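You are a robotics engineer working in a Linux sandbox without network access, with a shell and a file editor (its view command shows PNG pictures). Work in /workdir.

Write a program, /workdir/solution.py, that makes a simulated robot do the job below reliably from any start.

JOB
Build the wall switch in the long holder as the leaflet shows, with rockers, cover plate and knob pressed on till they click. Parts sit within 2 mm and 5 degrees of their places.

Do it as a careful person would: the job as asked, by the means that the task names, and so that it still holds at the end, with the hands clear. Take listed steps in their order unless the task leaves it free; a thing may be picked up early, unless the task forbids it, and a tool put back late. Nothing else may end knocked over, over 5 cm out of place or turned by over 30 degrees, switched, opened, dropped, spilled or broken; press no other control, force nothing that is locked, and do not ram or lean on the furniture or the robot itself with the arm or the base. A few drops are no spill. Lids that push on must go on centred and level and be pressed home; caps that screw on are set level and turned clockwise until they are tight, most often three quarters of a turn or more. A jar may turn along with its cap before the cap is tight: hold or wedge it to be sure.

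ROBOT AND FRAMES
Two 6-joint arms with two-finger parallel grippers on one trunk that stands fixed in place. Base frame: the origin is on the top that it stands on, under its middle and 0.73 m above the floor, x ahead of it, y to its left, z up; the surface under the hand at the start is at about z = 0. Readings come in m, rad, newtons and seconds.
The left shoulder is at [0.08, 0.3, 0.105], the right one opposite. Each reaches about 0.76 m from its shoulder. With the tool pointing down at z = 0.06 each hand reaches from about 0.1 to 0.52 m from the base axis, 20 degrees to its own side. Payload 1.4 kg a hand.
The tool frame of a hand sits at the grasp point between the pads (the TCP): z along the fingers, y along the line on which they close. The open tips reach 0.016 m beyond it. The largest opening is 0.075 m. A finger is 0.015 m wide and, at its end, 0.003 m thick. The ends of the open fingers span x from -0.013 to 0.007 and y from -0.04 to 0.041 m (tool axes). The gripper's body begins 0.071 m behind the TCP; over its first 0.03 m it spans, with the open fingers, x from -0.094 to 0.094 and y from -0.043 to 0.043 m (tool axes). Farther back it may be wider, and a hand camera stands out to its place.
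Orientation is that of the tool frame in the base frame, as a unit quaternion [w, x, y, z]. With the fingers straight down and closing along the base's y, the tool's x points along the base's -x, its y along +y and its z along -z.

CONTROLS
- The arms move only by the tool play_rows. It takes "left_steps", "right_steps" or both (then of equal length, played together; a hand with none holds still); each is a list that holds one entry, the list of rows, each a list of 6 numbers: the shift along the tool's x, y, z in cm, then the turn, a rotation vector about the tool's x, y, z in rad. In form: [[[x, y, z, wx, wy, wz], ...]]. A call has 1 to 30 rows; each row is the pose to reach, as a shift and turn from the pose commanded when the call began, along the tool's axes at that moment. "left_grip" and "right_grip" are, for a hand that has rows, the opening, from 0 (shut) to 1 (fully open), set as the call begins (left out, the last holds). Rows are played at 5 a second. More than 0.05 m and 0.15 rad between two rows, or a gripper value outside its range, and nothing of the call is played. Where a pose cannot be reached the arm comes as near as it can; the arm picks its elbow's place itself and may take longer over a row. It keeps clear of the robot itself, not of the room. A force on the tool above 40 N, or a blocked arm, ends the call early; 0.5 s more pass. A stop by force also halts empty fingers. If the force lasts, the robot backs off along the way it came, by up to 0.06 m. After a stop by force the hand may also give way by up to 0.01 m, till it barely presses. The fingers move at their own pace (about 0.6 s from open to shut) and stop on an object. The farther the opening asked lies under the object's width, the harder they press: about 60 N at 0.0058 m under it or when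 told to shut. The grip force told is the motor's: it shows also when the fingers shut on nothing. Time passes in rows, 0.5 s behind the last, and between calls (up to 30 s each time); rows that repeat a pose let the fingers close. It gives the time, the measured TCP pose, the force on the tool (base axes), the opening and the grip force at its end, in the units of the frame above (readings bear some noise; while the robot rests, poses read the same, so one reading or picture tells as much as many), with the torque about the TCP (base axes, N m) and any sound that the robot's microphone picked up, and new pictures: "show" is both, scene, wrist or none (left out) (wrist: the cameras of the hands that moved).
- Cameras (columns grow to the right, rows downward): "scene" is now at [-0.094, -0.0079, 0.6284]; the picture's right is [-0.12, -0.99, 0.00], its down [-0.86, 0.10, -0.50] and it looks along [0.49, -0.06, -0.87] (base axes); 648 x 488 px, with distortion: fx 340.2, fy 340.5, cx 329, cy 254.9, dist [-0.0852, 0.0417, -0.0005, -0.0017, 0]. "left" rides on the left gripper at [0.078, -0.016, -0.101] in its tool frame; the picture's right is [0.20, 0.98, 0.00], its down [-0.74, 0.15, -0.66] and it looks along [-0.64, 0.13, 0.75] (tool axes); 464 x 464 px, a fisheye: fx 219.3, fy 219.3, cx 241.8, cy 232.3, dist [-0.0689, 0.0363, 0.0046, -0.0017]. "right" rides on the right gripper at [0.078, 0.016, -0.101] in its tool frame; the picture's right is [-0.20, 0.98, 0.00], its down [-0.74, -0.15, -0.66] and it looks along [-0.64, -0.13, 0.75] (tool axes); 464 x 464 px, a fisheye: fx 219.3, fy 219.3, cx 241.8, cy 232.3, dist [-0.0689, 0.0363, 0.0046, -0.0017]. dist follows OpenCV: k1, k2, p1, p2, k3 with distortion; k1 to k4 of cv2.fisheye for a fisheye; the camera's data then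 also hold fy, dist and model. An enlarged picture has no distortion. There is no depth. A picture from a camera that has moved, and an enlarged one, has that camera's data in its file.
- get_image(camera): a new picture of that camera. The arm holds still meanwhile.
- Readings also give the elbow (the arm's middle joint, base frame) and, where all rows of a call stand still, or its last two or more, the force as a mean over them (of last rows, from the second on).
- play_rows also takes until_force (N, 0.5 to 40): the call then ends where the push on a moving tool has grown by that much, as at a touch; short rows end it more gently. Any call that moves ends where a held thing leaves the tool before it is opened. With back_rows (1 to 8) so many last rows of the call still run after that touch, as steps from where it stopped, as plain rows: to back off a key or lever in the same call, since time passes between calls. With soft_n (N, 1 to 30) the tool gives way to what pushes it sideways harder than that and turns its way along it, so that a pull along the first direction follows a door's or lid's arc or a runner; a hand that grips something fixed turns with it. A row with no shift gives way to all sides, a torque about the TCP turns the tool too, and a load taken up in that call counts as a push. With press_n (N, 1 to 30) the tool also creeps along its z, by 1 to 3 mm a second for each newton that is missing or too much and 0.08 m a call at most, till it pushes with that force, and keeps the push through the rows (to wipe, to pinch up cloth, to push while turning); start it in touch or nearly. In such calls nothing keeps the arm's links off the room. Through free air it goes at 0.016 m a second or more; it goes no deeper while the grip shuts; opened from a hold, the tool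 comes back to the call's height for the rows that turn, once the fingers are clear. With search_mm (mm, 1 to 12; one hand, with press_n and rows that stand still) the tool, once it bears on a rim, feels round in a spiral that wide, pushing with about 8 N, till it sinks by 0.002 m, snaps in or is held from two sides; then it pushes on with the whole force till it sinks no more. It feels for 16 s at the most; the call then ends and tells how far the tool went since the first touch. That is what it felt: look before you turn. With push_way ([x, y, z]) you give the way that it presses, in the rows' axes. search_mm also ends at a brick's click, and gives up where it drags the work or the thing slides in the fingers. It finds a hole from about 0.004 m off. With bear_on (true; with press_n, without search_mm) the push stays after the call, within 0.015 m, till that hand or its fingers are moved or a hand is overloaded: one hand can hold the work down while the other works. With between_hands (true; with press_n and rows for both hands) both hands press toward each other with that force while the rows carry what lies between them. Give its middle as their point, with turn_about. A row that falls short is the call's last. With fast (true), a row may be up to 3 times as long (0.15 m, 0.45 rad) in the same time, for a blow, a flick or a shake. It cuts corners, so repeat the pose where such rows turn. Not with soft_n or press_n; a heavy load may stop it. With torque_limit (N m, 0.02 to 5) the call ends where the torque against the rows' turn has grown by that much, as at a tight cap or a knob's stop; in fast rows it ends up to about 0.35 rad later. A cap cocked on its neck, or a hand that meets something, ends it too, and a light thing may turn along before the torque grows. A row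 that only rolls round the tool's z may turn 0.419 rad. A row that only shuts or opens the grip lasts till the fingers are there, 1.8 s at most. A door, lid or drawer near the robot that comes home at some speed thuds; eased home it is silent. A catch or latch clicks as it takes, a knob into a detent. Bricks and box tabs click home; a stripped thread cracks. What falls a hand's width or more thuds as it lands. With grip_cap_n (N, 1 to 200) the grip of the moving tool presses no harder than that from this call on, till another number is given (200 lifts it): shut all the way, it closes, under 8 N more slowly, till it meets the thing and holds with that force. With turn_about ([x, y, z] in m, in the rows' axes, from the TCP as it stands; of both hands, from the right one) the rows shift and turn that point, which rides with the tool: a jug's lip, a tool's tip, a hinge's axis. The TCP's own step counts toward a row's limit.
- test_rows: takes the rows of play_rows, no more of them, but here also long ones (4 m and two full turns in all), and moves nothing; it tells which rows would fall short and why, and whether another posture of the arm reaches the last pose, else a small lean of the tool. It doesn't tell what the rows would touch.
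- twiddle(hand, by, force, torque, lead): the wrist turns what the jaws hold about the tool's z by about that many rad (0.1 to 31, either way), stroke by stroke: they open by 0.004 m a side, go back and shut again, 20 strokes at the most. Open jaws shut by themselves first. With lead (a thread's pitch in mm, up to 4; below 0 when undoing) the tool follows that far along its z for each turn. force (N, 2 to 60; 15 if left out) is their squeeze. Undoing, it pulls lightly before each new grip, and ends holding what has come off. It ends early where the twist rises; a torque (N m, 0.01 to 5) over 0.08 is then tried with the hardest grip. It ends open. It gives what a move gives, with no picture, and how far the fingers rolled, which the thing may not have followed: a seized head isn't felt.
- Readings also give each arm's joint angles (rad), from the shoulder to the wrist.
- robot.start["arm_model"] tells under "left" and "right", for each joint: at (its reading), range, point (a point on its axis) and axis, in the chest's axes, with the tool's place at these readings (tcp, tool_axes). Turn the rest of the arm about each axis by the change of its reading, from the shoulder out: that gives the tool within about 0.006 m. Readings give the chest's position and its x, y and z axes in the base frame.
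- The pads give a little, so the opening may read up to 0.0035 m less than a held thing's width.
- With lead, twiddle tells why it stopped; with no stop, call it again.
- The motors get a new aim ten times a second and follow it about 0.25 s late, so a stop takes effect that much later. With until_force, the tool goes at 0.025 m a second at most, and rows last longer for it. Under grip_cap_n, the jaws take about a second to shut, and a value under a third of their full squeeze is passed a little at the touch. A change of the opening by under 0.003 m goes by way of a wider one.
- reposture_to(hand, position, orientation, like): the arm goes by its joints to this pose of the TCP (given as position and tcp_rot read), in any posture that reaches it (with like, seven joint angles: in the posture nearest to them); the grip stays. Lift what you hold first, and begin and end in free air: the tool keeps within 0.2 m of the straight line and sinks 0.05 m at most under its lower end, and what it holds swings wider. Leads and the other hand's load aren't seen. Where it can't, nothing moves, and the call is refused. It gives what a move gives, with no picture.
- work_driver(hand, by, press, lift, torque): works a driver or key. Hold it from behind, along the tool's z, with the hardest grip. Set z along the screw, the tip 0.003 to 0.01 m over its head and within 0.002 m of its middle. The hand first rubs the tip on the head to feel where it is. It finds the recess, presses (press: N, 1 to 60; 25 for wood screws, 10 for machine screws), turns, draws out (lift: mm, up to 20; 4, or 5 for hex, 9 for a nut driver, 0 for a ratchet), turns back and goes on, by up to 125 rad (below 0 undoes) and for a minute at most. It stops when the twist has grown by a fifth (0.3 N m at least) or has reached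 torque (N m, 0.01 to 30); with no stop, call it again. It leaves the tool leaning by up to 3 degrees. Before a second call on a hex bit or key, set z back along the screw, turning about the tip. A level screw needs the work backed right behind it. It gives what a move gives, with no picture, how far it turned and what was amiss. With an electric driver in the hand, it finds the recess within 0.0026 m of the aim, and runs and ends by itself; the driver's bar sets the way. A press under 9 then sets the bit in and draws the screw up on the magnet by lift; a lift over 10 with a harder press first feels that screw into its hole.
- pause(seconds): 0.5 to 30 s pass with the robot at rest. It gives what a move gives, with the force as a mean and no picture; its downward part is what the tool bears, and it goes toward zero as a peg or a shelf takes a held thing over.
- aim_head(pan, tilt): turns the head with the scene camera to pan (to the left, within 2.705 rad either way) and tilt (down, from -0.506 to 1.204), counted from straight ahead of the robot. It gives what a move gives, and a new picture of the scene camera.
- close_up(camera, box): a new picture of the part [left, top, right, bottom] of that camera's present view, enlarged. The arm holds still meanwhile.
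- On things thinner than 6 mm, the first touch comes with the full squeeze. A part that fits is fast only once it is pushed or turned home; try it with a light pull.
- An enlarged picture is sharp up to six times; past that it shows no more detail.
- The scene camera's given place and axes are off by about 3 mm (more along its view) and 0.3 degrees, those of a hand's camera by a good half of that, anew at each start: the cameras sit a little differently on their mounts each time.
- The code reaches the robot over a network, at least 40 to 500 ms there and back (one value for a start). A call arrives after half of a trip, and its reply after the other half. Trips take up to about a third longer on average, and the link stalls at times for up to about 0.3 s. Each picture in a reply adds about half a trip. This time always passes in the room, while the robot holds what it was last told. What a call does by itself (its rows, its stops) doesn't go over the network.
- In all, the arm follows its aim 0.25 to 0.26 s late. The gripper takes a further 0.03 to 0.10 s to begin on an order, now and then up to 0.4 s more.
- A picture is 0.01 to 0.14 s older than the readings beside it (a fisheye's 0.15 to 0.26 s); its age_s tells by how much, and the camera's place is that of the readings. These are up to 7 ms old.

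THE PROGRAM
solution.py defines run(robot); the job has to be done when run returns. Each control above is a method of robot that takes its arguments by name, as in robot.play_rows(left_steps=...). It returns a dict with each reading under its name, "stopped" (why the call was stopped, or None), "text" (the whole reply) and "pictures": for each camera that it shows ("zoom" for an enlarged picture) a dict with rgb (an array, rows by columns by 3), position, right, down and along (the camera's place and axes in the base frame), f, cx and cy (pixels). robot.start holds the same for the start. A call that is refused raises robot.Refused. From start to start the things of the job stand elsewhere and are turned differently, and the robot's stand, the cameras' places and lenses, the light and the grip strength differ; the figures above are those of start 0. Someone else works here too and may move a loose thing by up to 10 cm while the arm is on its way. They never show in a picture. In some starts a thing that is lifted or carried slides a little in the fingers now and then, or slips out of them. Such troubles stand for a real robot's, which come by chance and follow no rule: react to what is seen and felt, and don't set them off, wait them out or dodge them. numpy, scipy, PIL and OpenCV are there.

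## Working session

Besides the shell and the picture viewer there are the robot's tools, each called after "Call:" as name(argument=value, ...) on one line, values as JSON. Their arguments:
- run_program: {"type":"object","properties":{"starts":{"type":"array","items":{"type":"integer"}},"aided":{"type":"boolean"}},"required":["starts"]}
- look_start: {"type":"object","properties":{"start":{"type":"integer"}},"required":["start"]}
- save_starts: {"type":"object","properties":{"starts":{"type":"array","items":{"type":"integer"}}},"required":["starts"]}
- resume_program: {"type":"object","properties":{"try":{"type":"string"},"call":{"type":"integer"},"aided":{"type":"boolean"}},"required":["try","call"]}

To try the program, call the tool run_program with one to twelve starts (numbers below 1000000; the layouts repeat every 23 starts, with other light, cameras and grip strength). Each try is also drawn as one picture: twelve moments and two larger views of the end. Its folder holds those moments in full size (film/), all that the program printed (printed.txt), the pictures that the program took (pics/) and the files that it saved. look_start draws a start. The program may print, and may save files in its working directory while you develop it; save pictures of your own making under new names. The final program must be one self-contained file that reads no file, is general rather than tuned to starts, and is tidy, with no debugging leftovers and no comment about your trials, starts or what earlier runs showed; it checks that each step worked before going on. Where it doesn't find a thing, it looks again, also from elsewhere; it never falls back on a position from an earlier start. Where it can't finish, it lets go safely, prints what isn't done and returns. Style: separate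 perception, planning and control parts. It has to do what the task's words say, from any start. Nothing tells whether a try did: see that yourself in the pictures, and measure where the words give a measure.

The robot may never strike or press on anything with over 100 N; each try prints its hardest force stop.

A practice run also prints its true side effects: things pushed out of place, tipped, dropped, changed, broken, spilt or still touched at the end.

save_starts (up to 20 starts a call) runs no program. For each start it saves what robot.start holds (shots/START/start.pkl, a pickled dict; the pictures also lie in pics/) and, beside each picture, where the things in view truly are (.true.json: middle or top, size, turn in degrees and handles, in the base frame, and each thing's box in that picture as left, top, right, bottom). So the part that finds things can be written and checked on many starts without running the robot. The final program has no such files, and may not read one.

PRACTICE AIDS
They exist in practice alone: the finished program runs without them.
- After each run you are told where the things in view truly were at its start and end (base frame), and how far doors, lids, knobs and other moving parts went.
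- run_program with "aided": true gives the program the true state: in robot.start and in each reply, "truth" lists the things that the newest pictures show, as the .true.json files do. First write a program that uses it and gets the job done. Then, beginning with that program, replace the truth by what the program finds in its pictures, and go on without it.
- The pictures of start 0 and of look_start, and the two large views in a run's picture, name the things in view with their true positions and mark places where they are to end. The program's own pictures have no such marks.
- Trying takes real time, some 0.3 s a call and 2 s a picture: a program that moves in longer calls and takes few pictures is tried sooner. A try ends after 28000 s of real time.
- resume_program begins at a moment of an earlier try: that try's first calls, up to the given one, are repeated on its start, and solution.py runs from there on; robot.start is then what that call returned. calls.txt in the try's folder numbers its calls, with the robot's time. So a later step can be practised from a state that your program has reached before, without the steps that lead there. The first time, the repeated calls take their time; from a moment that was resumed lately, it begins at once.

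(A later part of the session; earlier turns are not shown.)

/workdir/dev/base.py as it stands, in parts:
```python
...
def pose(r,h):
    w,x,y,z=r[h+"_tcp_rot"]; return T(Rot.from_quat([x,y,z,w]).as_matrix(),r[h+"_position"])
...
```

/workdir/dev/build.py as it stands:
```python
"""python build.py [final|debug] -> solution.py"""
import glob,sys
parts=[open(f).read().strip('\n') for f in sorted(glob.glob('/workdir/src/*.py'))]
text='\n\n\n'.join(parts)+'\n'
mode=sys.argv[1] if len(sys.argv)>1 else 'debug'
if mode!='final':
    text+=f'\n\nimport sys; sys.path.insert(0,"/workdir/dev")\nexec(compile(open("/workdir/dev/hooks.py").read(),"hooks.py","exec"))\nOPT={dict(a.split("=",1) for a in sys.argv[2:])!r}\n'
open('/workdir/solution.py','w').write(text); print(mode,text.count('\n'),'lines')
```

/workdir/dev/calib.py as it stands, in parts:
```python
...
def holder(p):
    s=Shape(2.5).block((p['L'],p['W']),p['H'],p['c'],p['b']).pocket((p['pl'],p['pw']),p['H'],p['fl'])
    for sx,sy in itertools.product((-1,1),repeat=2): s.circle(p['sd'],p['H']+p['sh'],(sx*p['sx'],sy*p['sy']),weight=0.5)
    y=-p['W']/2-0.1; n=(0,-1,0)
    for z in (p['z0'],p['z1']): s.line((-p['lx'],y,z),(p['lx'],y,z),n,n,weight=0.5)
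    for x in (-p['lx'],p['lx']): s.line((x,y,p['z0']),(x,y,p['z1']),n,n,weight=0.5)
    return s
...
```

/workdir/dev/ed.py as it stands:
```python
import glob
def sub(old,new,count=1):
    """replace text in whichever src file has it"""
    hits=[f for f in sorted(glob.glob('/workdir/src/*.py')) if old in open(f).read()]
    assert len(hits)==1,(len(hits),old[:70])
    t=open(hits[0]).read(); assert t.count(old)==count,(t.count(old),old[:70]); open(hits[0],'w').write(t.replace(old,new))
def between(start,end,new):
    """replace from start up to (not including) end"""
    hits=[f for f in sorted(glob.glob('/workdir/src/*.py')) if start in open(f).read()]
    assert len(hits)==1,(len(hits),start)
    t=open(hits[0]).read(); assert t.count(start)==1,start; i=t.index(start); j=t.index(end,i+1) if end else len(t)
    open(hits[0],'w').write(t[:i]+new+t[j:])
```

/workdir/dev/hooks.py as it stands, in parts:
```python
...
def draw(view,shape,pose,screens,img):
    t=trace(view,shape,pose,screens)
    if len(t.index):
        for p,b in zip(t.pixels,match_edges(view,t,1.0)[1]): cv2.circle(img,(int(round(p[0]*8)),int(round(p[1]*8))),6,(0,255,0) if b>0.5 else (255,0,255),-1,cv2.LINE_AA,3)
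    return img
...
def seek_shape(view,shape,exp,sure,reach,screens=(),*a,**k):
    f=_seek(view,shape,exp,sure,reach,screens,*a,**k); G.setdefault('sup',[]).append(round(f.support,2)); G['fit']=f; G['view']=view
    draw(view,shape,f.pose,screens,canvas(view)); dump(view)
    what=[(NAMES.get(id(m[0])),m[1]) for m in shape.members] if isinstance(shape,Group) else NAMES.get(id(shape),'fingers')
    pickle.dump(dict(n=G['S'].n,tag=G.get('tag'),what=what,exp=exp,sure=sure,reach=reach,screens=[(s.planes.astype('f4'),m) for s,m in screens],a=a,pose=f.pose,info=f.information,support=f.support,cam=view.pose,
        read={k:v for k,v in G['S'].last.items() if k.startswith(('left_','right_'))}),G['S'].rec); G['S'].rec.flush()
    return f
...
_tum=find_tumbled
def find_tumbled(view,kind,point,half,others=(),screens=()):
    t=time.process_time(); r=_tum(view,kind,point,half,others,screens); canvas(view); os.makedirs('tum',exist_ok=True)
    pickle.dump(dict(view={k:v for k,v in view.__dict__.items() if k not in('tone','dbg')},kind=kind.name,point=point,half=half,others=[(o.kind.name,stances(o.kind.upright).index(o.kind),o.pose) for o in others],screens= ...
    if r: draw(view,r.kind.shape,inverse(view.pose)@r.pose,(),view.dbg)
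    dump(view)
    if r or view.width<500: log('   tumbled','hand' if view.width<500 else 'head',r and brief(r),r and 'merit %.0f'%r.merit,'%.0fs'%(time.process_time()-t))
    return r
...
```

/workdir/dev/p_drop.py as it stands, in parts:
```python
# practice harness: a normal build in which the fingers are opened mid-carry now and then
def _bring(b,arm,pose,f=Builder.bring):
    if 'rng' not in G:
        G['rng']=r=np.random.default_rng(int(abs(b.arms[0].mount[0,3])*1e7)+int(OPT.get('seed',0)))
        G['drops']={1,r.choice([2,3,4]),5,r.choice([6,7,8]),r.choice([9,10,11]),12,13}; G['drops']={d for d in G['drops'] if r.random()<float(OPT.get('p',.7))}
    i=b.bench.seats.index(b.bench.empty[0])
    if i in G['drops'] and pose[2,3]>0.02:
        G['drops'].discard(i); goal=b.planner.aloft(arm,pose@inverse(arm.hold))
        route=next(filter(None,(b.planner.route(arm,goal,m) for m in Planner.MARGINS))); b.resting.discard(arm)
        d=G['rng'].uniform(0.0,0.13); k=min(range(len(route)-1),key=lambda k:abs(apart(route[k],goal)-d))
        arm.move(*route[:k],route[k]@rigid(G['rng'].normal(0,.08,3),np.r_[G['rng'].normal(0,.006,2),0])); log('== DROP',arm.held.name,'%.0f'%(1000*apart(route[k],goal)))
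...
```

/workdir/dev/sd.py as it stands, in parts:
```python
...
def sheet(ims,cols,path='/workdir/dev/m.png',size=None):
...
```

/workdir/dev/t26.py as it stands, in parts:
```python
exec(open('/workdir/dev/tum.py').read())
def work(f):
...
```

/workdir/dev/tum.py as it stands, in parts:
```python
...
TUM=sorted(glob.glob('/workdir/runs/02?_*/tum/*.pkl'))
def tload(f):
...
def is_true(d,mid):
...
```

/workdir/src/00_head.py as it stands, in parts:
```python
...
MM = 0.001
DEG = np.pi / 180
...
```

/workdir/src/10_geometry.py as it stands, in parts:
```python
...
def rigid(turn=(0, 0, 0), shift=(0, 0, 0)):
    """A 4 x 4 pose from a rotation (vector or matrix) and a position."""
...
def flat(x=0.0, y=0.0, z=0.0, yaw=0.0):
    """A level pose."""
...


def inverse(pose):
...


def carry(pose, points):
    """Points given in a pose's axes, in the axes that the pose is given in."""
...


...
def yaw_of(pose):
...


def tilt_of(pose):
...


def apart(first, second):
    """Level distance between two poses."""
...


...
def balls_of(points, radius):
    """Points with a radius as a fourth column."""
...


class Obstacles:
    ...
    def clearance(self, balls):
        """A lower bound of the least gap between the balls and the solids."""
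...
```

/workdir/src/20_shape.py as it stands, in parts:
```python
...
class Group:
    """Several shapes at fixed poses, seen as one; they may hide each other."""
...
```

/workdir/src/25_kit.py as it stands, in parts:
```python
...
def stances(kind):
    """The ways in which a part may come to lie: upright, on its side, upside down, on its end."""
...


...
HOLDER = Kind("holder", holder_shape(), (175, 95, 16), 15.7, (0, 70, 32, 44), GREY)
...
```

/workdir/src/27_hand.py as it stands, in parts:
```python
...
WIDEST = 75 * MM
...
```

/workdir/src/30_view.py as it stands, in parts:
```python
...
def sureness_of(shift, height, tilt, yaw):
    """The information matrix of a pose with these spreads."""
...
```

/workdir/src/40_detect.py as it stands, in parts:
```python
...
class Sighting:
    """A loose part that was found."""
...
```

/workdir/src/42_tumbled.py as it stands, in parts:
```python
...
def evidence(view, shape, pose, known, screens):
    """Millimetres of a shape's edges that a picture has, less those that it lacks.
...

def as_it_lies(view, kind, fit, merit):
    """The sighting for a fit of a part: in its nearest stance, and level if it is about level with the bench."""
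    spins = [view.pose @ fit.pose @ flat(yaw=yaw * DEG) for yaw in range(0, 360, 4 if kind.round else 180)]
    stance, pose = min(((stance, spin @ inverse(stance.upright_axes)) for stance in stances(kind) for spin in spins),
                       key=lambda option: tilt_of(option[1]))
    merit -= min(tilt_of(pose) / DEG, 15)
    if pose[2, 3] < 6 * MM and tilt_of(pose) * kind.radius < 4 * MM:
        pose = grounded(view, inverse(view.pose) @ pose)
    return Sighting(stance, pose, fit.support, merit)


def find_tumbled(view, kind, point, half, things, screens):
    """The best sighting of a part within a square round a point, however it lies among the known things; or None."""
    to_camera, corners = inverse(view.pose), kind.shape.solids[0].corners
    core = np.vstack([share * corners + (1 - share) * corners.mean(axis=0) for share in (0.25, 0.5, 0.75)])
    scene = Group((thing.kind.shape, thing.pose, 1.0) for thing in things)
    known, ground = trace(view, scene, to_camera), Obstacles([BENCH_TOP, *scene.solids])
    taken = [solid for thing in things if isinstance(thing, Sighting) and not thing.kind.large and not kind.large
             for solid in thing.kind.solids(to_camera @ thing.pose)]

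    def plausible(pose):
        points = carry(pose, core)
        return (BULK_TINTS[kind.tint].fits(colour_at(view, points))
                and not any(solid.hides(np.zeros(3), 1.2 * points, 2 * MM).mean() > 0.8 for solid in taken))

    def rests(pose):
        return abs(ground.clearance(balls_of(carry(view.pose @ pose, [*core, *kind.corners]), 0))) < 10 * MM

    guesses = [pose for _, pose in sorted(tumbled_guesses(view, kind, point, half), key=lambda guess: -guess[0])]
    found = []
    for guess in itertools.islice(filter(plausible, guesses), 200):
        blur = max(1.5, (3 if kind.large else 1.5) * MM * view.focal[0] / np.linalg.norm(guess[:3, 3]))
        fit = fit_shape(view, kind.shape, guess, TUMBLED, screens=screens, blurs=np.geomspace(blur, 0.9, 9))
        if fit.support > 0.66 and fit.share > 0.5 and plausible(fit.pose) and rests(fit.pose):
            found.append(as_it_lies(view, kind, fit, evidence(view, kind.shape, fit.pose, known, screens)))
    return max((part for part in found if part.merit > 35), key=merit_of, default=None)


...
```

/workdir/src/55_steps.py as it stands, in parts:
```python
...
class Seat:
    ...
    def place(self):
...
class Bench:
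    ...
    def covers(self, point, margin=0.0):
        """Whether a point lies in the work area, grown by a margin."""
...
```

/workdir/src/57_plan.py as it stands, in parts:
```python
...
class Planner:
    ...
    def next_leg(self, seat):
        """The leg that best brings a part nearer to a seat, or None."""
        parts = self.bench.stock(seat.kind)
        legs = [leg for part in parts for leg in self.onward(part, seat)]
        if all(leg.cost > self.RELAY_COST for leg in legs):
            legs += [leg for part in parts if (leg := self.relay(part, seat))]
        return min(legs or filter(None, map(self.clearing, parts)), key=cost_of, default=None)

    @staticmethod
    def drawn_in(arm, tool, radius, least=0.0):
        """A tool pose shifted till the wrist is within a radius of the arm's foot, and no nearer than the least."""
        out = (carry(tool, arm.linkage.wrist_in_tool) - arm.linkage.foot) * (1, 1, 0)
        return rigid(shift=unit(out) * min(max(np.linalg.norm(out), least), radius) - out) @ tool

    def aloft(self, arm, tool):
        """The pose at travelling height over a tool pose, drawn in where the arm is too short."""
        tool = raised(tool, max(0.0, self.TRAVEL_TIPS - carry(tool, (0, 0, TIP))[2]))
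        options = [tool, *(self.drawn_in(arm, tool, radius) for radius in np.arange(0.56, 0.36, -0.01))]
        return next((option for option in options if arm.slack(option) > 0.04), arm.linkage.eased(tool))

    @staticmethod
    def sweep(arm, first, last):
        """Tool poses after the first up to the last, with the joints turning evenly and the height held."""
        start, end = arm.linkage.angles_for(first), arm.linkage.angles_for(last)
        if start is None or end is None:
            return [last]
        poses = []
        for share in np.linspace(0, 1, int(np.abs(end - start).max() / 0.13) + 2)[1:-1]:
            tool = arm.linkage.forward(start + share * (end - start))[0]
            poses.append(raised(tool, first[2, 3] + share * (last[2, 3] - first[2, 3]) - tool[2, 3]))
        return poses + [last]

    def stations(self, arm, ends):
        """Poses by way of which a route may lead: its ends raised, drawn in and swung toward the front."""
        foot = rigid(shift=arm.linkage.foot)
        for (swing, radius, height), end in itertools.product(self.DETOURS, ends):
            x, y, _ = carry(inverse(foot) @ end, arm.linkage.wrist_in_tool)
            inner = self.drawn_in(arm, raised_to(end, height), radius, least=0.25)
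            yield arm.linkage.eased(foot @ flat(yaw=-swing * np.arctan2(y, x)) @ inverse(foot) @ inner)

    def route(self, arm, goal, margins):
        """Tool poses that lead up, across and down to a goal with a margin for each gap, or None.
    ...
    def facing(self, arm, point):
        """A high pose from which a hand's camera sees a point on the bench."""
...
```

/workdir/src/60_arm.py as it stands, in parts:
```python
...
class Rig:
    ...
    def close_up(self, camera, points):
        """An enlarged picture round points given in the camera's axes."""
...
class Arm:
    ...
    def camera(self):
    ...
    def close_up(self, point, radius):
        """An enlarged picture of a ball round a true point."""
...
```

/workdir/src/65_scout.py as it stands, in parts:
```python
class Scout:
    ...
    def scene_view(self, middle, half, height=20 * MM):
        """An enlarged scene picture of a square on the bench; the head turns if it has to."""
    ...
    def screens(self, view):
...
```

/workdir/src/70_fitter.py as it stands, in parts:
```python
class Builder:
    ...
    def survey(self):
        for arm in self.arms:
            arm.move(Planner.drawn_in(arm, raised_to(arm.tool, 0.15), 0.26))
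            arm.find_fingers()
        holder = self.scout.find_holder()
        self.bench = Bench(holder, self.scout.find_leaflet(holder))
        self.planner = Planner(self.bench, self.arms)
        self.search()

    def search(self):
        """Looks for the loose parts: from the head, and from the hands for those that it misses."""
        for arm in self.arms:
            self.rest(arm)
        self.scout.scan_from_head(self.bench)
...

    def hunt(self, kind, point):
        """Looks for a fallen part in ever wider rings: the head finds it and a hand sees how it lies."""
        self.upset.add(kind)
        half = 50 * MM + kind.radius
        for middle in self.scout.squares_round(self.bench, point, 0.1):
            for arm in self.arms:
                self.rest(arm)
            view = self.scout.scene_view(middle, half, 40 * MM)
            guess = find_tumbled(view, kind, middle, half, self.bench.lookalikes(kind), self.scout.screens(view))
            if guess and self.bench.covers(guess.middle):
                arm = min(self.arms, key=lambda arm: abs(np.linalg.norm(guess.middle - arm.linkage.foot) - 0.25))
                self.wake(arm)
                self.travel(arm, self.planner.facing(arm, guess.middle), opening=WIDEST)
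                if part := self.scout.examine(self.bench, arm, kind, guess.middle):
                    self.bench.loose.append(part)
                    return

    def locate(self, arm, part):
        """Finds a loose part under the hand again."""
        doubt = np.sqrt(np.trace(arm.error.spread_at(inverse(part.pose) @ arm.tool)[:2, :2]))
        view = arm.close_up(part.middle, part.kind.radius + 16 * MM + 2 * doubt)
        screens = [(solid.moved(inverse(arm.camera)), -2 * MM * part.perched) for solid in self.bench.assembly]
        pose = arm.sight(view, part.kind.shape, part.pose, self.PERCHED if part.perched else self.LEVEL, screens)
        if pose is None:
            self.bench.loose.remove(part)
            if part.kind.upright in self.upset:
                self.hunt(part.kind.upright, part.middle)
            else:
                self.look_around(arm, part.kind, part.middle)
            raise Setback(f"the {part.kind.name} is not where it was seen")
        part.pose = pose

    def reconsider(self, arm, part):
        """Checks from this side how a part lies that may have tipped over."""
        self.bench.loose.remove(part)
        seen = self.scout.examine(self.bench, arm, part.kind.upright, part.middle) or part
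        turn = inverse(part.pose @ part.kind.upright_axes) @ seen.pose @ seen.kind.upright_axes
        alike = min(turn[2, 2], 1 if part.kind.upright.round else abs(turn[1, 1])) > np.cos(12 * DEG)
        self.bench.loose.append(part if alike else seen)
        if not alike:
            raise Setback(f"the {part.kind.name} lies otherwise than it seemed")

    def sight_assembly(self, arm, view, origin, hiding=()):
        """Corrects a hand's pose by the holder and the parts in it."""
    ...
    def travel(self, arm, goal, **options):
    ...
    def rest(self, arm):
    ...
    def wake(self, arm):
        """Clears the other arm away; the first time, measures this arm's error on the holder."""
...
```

```bash
cd /workdir; python - <<'E'
exec(open('dev/ed.py').read())
between('''    @staticmethod
    def squares_round(''','''    @staticmethod
    def scan_from_hand''','''    @staticmethod
    def rings_round(bench, point):
        """The middles of squares that cover the work area, in ever wider rings round a point."""
        for ring in range(1, 10):
            steps = [step for step in itertools.product(range(-9, 10), repeat=2) if max(1, *np.abs(step)) == ring]
            middles = [np.array([*(point[:2] + 0.1 * np.array(step)), 20 * MM]) for step in steps]
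            yield [middle for middle in middles if bench.covers(middle, 0.07)]

    def suspects(self, bench, kind, middles):
        """What the scene camera shows in these squares that may be a fallen part, the likeliest first."""
        half, found = 50 * MM + kind.radius, []
        for middle in middles:
            view = self.scene_view(middle, half, 40 * MM)
            found.append(find_tumbled(view, kind, middle, half, bench.things, self.screens(view)))
        return sorted(filter(None, found), key=merit_of, reverse=True)

    @staticmethod
    def examine(bench, arm, kind, point):
        """How a part near a point lies, as a hand's camera shows it; None if it shows none."""
        half = kind.radius + 30 * MM
        view, eye = arm.close_up(point, half), arm.camera[:3, 3]
        points = [eye + (point - eye) * (eye[2] - height) / (eye[2] - point[2]) for height in (10 * MM, 35 * MM)]
        found = [find_tumbled(view, kind, point, half, bench.things, arm.screens()) for point in points]
        return max(filter(None, found), key=merit_of, default=None)

''')
between('''    def hunt(self''','''    def locate(self''','''    def hunt(self, kind, point):
        """Looks for a fallen part in ever wider rings: the head finds it and a hand sees how it lies."""
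        self.upset.add(kind)
        for ring in self.scout.rings_round(self.bench, point):
            for arm in self.arms:
                self.rest(arm)
            if any(self.visit(kind, suspect.middle) for suspect in self.scout.suspects(self.bench, kind, ring)[:3]):
                return

    def visit(self, kind, point):
        """Looks for a fallen part at a point with one hand, or else the other; whether it is there."""
        for arm in sorted(self.arms, key=lambda arm: abs(np.linalg.norm(point - arm.linkage.foot) - 0.25)):
            with suppress(Setback):
                self.wake(arm)
                self.travel(arm, self.planner.facing(arm, point), opening=WIDEST)
                if part := self.examine(arm, kind, point):
                    self.bench.loose.append(part)
                    return True
        return False

    def examine(self, arm, kind, point):
        """How a fallen part lies; near the holder, the hand first takes its bearings from that."""
        if apart(self.bench.holder, rigid(shift=point)) < HOLDER.radius + 20 * MM:
            with suppress(Setback):
                self.sight_assembly(arm, arm.close_up(self.bench.holder[:3, 3], 0.11), self.bench.holder)
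        return self.scout.examine(self.bench, arm, kind, point)

''')
sub("seen = self.scout.examine(self.bench, arm, part.kind.upright, part.middle) or part","seen = self.examine(arm, part.kind.upright, part.middle) or part")
E
python - <<'E'
s=open('/workdir/dev/hooks.py').read()
s=s.replace("def find_tumbled(view,kind,point,half,others=(),screens=()):","def find_tumbled(view,kind,point,half,others,screens):")
open('/workdir/dev/hooks.py','w').write(s)
E
cat > dev/t28.py <<'E'
exec(open('/workdir/dev/tum.py').read())
def work(f):
    d=tload(f); v,k,b=d['view'],d['kind'],d['bench']; tc=inverse(v.pose); t=time.process_time()
    if d['cam']=='hand' and apart(b.holder,rigid(shift=d['point']))<.12:
        O=b.holder; g2=Group((t.kind.shape,inverse(O)@t.pose,1.0) for t in b.filled)
        ft=seek_shape(v,g2,tc@O,sureness_of(.004,.003,.015,.015),.01,d['screens'])
        if ft.support>.55: v.pose=O@inverse(ft.pose)
    r=find_tumbled(v,k,d['point'],d['half'],b.things,d['screens'])
    if r or d['T']:
        return f"{d['name']} {d['cam']} {k.name[:10]} T{[(t['centre'],t['tilt']) for t in d['T']]} "+('MISS' if r is None else f"{'ok' if is_true(d,r.middle) else 'FALSE'} {r.middle.round(3)} st{stances(k).index(r.kind)} t{tilt_of(r.pose)/DEG:.0f} s{r.support:.2f} m{r.merit:.0f}")+' %.0fs'%(time.process_time()-t)
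from multiprocessing import Pool
F=[f for f in TUM if re.search(sys.argv[1],f)]
for r in Pool(2).map(work,F,1):
    if r: print(r)
E
export OMP_NUM_THREADS=1 OPENBLAS_NUM_THREADS=1; time python dev/t28.py 021 | grep -v "frame.* ok"
```

```text
021_0/047 head switch fra T[([0.186, 0.056, 0.006], 0)] ok [0.189 0.058 0.006] st0 t0 s0.99 m842 8s
021_0/049 hand switch fra T[([0.186, 0.056, 0.006], 0)] MISS 6s
021_0/051 hand switch fra T[([0.186, 0.056, 0.006], 0)] MISS 6s
021_3/039 head switch fra T[([0.164, 0.204, 0.006], 0)] ok [0.16  0.203 0.006] st0 t0 s0.98 m950 10s
021_3/041 hand switch fra T[([0.164, 0.204, 0.006], 0)] ok [0.162 0.202 0.006] st0 t0 s0.98 m813 7s
021_3/043 hand switch fra T[([0.164, 0.204, 0.006], 0)] ok [0.16  0.202 0.006] st0 t0 s0.99 m861 7s
021_3/058 head switch fra T[([0.274, 0.072, 0.022], 0)] ok [0.273 0.073 0.017] st0 t1 s0.97 m777 10s
021_3/060 hand switch fra T[([0.274, 0.072, 0.022], 0)] ok [0.269 0.072 0.023] st0 t0 s0.98 m824 7s
021_3/062 hand switch fra T[([0.274, 0.072, 0.022], 0)] ok [0.269 0.072 0.023] st0 t0 s0.98 m799 7s
021_3/110 head switch bod T[([0.291, 0.011, 0.033], 0)] ok [0.291 0.011 0.025] st0 t1 s0.89 m118 6s
021_3/112 hand switch bod T[([0.291, 0.011, 0.033], 0)] ok [0.286 0.01  0.032] st0 t0 s0.90 m173 3s
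021_3/114 hand switch bod T[([0.291, 0.011, 0.033], 0)] ok [0.286 0.01  0.033] st0 t1 s0.98 m208 4s
021_3/144 hand switch bod T[([0.16, -0.223, 0.01], 0)] ok [ 0.159 -0.223  0.01 ] st0 t0 s1.00 m251 3s
021_3/164 hand switch bod T[([0.443, -0.326, 0.01], 0)] ok [ 0.438 -0.322  0.01 ] st0 t0 s0.94 m232 4s
021_3/200 head dimmer mod T[] ok [ 0.381 -0.09   0.014] st0 t0 s0.91 m130 3s
021_3/202 hand dimmer mod T[([0.386, -0.09, 0.015], 0)] ok [ 0.382 -0.091  0.014] st0 t0 s0.98 m159 4s
021_3/204 hand dimmer mod T[([0.386, -0.09, 0.015], 0)] ok [ 0.382 -0.091  0.014] st0 t0 s0.98 m159 4s
021_3/294 head contact sl T[([0.261, -0.16, 0.006], 0)] ok [ 0.257 -0.16   0.006] st0 t0 s0.86 m113 4s
021_3/296 hand contact sl T[([0.261, -0.16, 0.006], 0)] ok [ 0.257 -0.161  0.006] st0 t0 s0.96 m177 3s
021_3/298 hand contact sl T[([0.261, -0.16, 0.006], 0)] ok [ 0.256 -0.161  0.006] st0 t0 s0.98 m168 3s
021_3/399 head cover plat T[([0.336, 0.014, 0.036], 33)] ok [0.334 0.014 0.033] st0 t34 s0.77 m249 7s
021_3/401 hand cover plat T[([0.336, 0.014, 0.036], 33)] ok [0.332 0.014 0.036] st0 t33 s0.85 m320 6s
021_3/403 hand cover plat T[([0.336, 0.014, 0.036], 33)] ok [0.331 0.013 0.035] st0 t32 s0.89 m402 5s
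021_3/426 hand cover plat T[([0.201, 0.137, 0.004], 0)] ok [0.199 0.136 0.004] st0 t0 s0.93 m505 5s
021_3/462 head dimmer kno T[([0.305, -0.068, 0.039], 0)] ok [ 0.301 -0.067  0.038] st0 t1 s1.00 m94 1s
021_3/464 hand dimmer kno T[([0.305, -0.068, 0.039], 0)] ok [ 0.3   -0.067  0.04 ] st0 t2 s0.92 m92 2s
021_3/466 hand dimmer kno T[([0.305, -0.068, 0.039], 0)] ok [ 0.3   -0.068  0.041] st0 t1 s0.97 m79 2s
021_49/042 head switch fra T[([0.285, 0.044, 0.022], 0)] ok [0.29  0.043 0.019] st0 t1 s0.94 m665 9s
021_49/044 hand switch fra T[([0.285, 0.044, 0.022], 0)] ok [0.288 0.043 0.024] st0 t1 s0.97 m738 6s
021_49/046 hand switch fra T[([0.285, 0.044, 0.022], 0)] ok [0.288 0.043 0.023] st0 t0 s0.97 m760 6s
021_49/107 head switch bod T[([0.31, 0.007, 0.032], 36)] ok [0.317 0.006 0.027] st0 t36 s0.85 m84 5s
021_49/109 hand switch bod T[([0.31, 0.007, 0.032], 36)] ok [0.314 0.006 0.031] st0 t35 s0.86 m91 4s
021_49/111 hand switch bod T[([0.31, 0.007, 0.032], 36)] ok [0.313 0.007 0.033] st0 t35 s0.76 m60 4s
021_49/128 hand switch bod T[([0.216, 0.005, 0.01], 0)] ok [0.227 0.004 0.009] st1 t44 s0.74 m101 3s
021_49/159 hand switch bod T[([0.443, -0.326, 0.01], 0)] ok [ 0.445 -0.331  0.009] st0 t0 s0.71 m92 3s
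021_5/046 head switch fra T[([0.303, 0.218, 0.022], 0)] ok [0.305 0.213 0.019] st0 t0 s0.97 m709 8s
021_5/048 hand switch fra T[([0.303, 0.218, 0.022], 0)] ok [0.3   0.212 0.025] st0 t2 s0.97 m871 6s
021_5/050 hand switch fra T[([0.303, 0.218, 0.022], 0)] ok [0.3   0.21  0.023] st0 t0 s0.98 m788 6s
021_5/094 head switch bod T[([0.307, 0.163, 0.034], 90)] ok [0.322 0.163 0.01 ] st2 t0 s0.80 m49 4s
021_5/096 head switch bod T[([0.307, 0.163, 0.034], 90)] ok [0.31  0.158 0.03 ] st1 t0 s0.78 m46 5s
021_5/098 hand switch bod T[([0.307, 0.163, 0.034], 90)] ok [0.304 0.157 0.034] st1 t3 s0.67 m76 4s
021_5/100 hand switch bod T[([0.307, 0.163, 0.034], 90)] MISS 2s
021_5/116 head switch bod T[([0.307, 0.163, 0.034], 90)] ok [0.322 0.163 0.01 ] st2 t0 s0.82 m51 4s
021_5/118 head switch bod T[([0.307, 0.163, 0.034], 90)] FALSE [0.31  0.163 0.004] st2 t20 s0.69 m55 5s
021_5/120 hand switch bod T[([0.307, 0.163, 0.034], 90)] ok [0.308 0.156 0.028] st1 t12 s0.97 m91 4s
021_5/123 hand switch bod T[([0.307, 0.163, 0.034], 90)] ok [0.304 0.156 0.042] st1 t6 s0.84 m40 2s
021_5/138 head switch bod T[([0.307, 0.163, 0.034], 90)] ok [0.311 0.159 0.029] st1 t0 s0.78 m49 5s
021_5/140 hand switch bod T[([0.307, 0.163, 0.034], 90)] ok [0.305 0.157 0.033] st1 t1 s0.78 m110 3s
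021_5/143 hand switch bod T[([0.307, 0.163, 0.034], 90)] ok [0.305 0.156 0.04 ] st1 t5 s0.99 m47 2s
021_5/148 head switch bod T[([0.307, 0.163, 0.034], 90)] ok [0.32  0.162 0.014] st2 t10 s0.83 m50 6s
021_5/150 hand switch bod T[([0.307, 0.163, 0.034], 90)] ok [0.305 0.157 0.033] st1 t0 s0.82 m119 3s
021_5/153 hand switch bod T[([0.307, 0.163, 0.034], 90)] ok [0.305 0.155 0.037] st1 t7 s0.98 m43 2s
021_52/058 head switch fra T[([0.312, 0.095, 0.02], 6)] ok [0.311 0.097 0.023] st0 t6 s0.98 m618 11s
021_52/060 hand switch fra T[([0.312, 0.095, 0.02], 6)] ok [0.314 0.098 0.02 ] st0 t6 s0.98 m646 8s
021_52/062 hand switch fra T[([0.312, 0.095, 0.02], 6)] ok [0.314 0.098 0.021] st0 t4 s0.81 m432 8s
021_52/123 head switch bod T[([0.378, 0.054, 0.019], 29)] ok [0.375 0.056 0.024] st0 t29 s0.98 m157 6s
021_52/125 hand switch bod T[([0.378, 0.054, 0.019], 29)] ok [0.379 0.057 0.02 ] st0 t27 s0.91 m153 5s
021_52/127 hand switch bod T[([0.378, 0.054, 0.019], 29)] ok [0.379 0.057 0.021] st0 t27 s0.95 m160 4s
021_52/147 hand switch bod T[([0.219, 0.001, 0.01], 0)] ok [0.221 0.002 0.01 ] st0 t11 s0.80 m153 4s
021_52/173 hand switch bod T[([0.255, -0.198, 0.01], 0)] ok [ 0.257 -0.197  0.01 ] st0 t0 s0.98 m250 4s
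real	4m19.860s
user	8m30.034s
sys	0m0.552s
```

```bash
cd /workdir; export OMP_NUM_THREADS=1 OPENBLAS_NUM_THREADS=1; python - <<'E'
exec(open('/workdir/dev/tum.py').read())
ims=[]
for n in ('0/tum/049','52/tum/147','49/tum/128','49/tum/159','5/tum/098'):
    d=tload('/workdir/runs/021_start'+n+'.pkl'); v,k,b=d['view'],d['kind'],d['bench']
    r=find_tumbled(v,k,d['point'],d['half'],b.things,d['screens']); im=v.rgb.copy()
    print(n,d['point'],r and (r.middle,r.support,r.merit),[(t.kind.name,t.pose[:3,3].round(3)) for t in b.things if apart(t.pose,rigid(shift=d['point']))<.05])
    if r: draw(v,r.kind.shape,inverse(v.pose)@r.pose,d['screens'],im)
    ims.append(im)
sheet(ims,3,size=(400,400))
E
```

```text
0/tum/049 [0.18483863 0.06298531 0.035     ] None []
52/tum/147 [ 0.20972847 -0.002324    0.035     ] (array([0.22067796, 0.00225782, 0.01007508]), 0.7969713895319331, np.float64(152.6185927313869)) []
49/tum/128 [ 0.21107748 -0.00180342  0.035     ] (array([0.22755237, 0.00072534, 0.01135423]), 0.7411723562000003, 99.76119507335824) []
49/tum/159 [ 0.43499647 -0.33118673  0.035     ] (array([ 0.44458028, -0.33112397,  0.0095    ]), 0.709650057847704, np.float64(91.82625479169941)) []
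5/tum/098 [0.30224374 0.16481719 0.035     ] (array([0.30843008, 0.15815171, 0.02584003]), 0.9198269265272879, 72.1680942878851) [('holder', array([0.312, 0.188, 0.   ])), ('switch frame', array([0.312, 0.188, 0.011]))]
```

View /workdir/dev/m.png

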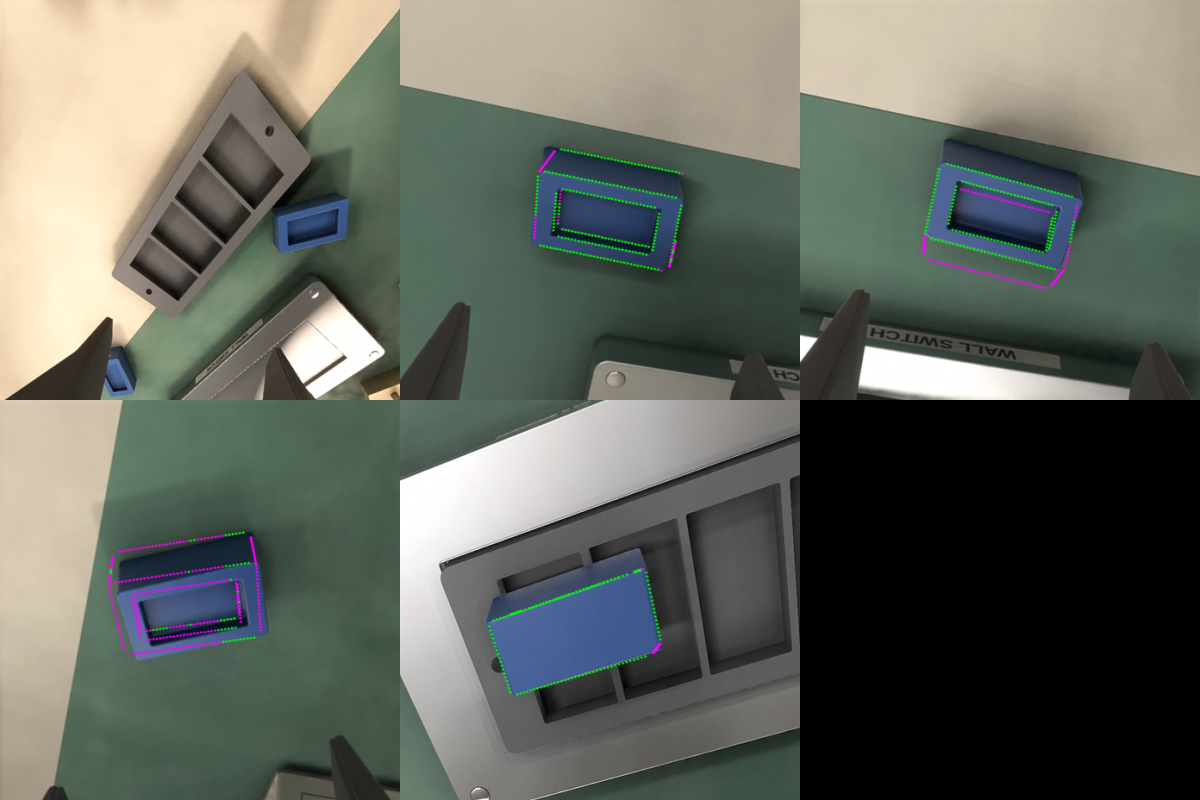

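```bash
cd /workdir; export OMP_NUM_THREADS=1 OPENBLAS_NUM_THREADS=1; python - <<'E'
exec(open('dev/ed.py').read())
between('''def as_it_lies(''','''def find_tumbled(''','''def settled(part, eye, ground):
    """The level pose at which a part, moved along the line of sight, comes to rest on the ground."""
    underside = carry(flat(yaw=yaw_of(part.pose)), [part.kind.size * (x, y, 0)
                                                    for x, y in itertools.product((-0.3, 0, 0.3), repeat=2)])
    ray = (part.middle - eye) / (part.middle - eye)[2]
    for height in np.arange(0, max(part.pose[2, 3], 0) + 10 * MM, 0.25 * MM)[::-1]:
        origin = part.middle + ray * (height - part.pose[2, 3])
        if ground.clearance(balls_of(underside + (*origin[:2], height), 0)) <= 0:
            break
    return flat(*origin[:2], height, yaw_of(part.pose))


def as_it_lies(view, kind, fit, merit, ground):
    """The sighting for a fit of a part: in its nearest stance, and level if it is about level."""
    spins = [view.pose @ fit.pose @ flat(yaw=yaw * DEG) for yaw in range(0, 360, 4 if kind.round else 180)]
    stance, pose = min(((stance, spin @ inverse(stance.upright_axes)) for stance in stances(kind) for spin in spins),
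                       key=lambda option: tilt_of(option[1]))
    part = Sighting(stance, pose, fit.support, merit - min(tilt_of(pose) / DEG, 15))
    if tilt_of(pose) * kind.radius < 4 * MM and (stance.righted or pose[2, 3] < 6 * MM):
        part.pose = settled(part, view.pose[:3, 3], ground)
    return part


''')
sub('''            found.append(as_it_lies(view, kind, fit, evidence(view, kind.shape, fit.pose, known, screens)))
''','''            merit = evidence(view, kind.shape, fit.pose, known, screens)
            found.append(as_it_lies(view, kind, fit, merit, ground))
''')
E
python dev/t28.py '021_start(5|3)/tum/(09|1|4)' | grep -v "frame.* ok"; python dev/build.py debug patch=/workdir/dev/p_drop.py seed=0 p=0.7
```

```text
021_3/110 head switch bod T[([0.291, 0.011, 0.033], 0)] ok [0.291 0.011 0.025] st0 t1 s0.89 m118 5s
021_3/112 hand switch bod T[([0.291, 0.011, 0.033], 0)] ok [0.286 0.01  0.032] st0 t0 s0.90 m173 3s
021_3/114 hand switch bod T[([0.291, 0.011, 0.033], 0)] ok [0.286 0.01  0.033] st0 t1 s0.98 m208 4s
021_3/144 hand switch bod T[([0.16, -0.223, 0.01], 0)] ok [ 0.159 -0.223  0.01 ] st0 t0 s1.00 m251 3s
021_3/164 hand switch bod T[([0.443, -0.326, 0.01], 0)] ok [ 0.439 -0.322  0.01 ] st0 t0 s0.94 m232 3s
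021_3/401 hand cover plat T[([0.336, 0.014, 0.036], 33)] ok [0.332 0.014 0.036] st0 t33 s0.85 m320 5s
021_3/403 hand cover plat T[([0.336, 0.014, 0.036], 33)] ok [0.331 0.013 0.035] st0 t32 s0.89 m402 5s
021_3/426 hand cover plat T[([0.201, 0.137, 0.004], 0)] ok [0.199 0.136 0.004] st0 t0 s0.93 m505 5s
021_3/462 head dimmer kno T[([0.305, -0.068, 0.039], 0)] ok [ 0.301 -0.067  0.038] st0 t1 s1.00 m94 1s
021_3/464 hand dimmer kno T[([0.305, -0.068, 0.039], 0)] ok [ 0.3   -0.067  0.04 ] st0 t2 s0.92 m92 2s
021_3/466 hand dimmer kno T[([0.305, -0.068, 0.039], 0)] ok [ 0.3   -0.068  0.041] st0 t1 s0.97 m79 2s
021_5/094 head switch bod T[([0.307, 0.163, 0.034], 90)] ok [0.313 0.16  0.024] st2 t0 s0.80 m49 4s
021_5/096 head switch bod T[([0.307, 0.163, 0.034], 90)] ok [0.307 0.158 0.034] st1 t0 s0.78 m46 5s
021_5/098 hand switch bod T[([0.307, 0.163, 0.034], 90)] ok [0.304 0.157 0.034] st1 t0 s0.67 m76 4s
021_5/100 hand switch bod T[([0.307, 0.163, 0.034], 90)] MISS 2s
021_5/116 head switch bod T[([0.307, 0.163, 0.034], 90)] ok [0.313 0.16  0.025] st2 t0 s0.82 m51 4s
021_5/118 head switch bod T[([0.307, 0.163, 0.034], 90)] FALSE [0.31  0.163 0.004] st2 t20 s0.69 m55 5s
021_5/120 hand switch bod T[([0.307, 0.163, 0.034], 90)] ok [0.308 0.156 0.028] st1 t12 s0.97 m91 4s
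021_5/123 hand switch bod T[([0.307, 0.163, 0.034], 90)] ok [0.304 0.155 0.034] st1 t0 s0.84 m40 2s
021_5/138 head switch bod T[([0.307, 0.163, 0.034], 90)] ok [0.307 0.158 0.034] st1 t0 s0.78 m49 5s
021_5/140 hand switch bod T[([0.307, 0.163, 0.034], 90)] ok [0.304 0.157 0.034] st1 t0 s0.78 m110 3s
021_5/143 hand switch bod T[([0.307, 0.163, 0.034], 90)] ok [0.305 0.156 0.034] st1 t0 s0.99 m47 2s
021_5/148 head switch bod T[([0.307, 0.163, 0.034], 90)] ok [0.32  0.162 0.014] st2 t10 s0.83 m50 5s
021_5/150 hand switch bod T[([0.307, 0.163, 0.034], 90)] ok [0.304 0.157 0.034] st1 t0 s0.82 m119 3s
021_5/153 hand switch bod T[([0.307, 0.163, 0.034], 90)] ok [0.305 0.155 0.034] st1 t0 s0.98 m43 2s
debug 2280 lines
```

```bash
cd /workdir; python - <<'E'
exec(open('dev/ed.py').read())
sub('''            self.search()
            leg = self.planner.next_leg(seat)
        if leg is None:
            self.hunt(seat.kind, seat.place[:3, 3])
''','''            self.search()
            if seat.kind in self.bench.missing:
                self.hunt(seat.kind, seat.place[:3, 3])
            leg = self.planner.next_leg(seat)
        if leg is None:
''')
E
python dev/build.py debug patch=/workdir/dev/p_drop.py seed=0 p=0.7
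```

```text
debug 2281 lines
```

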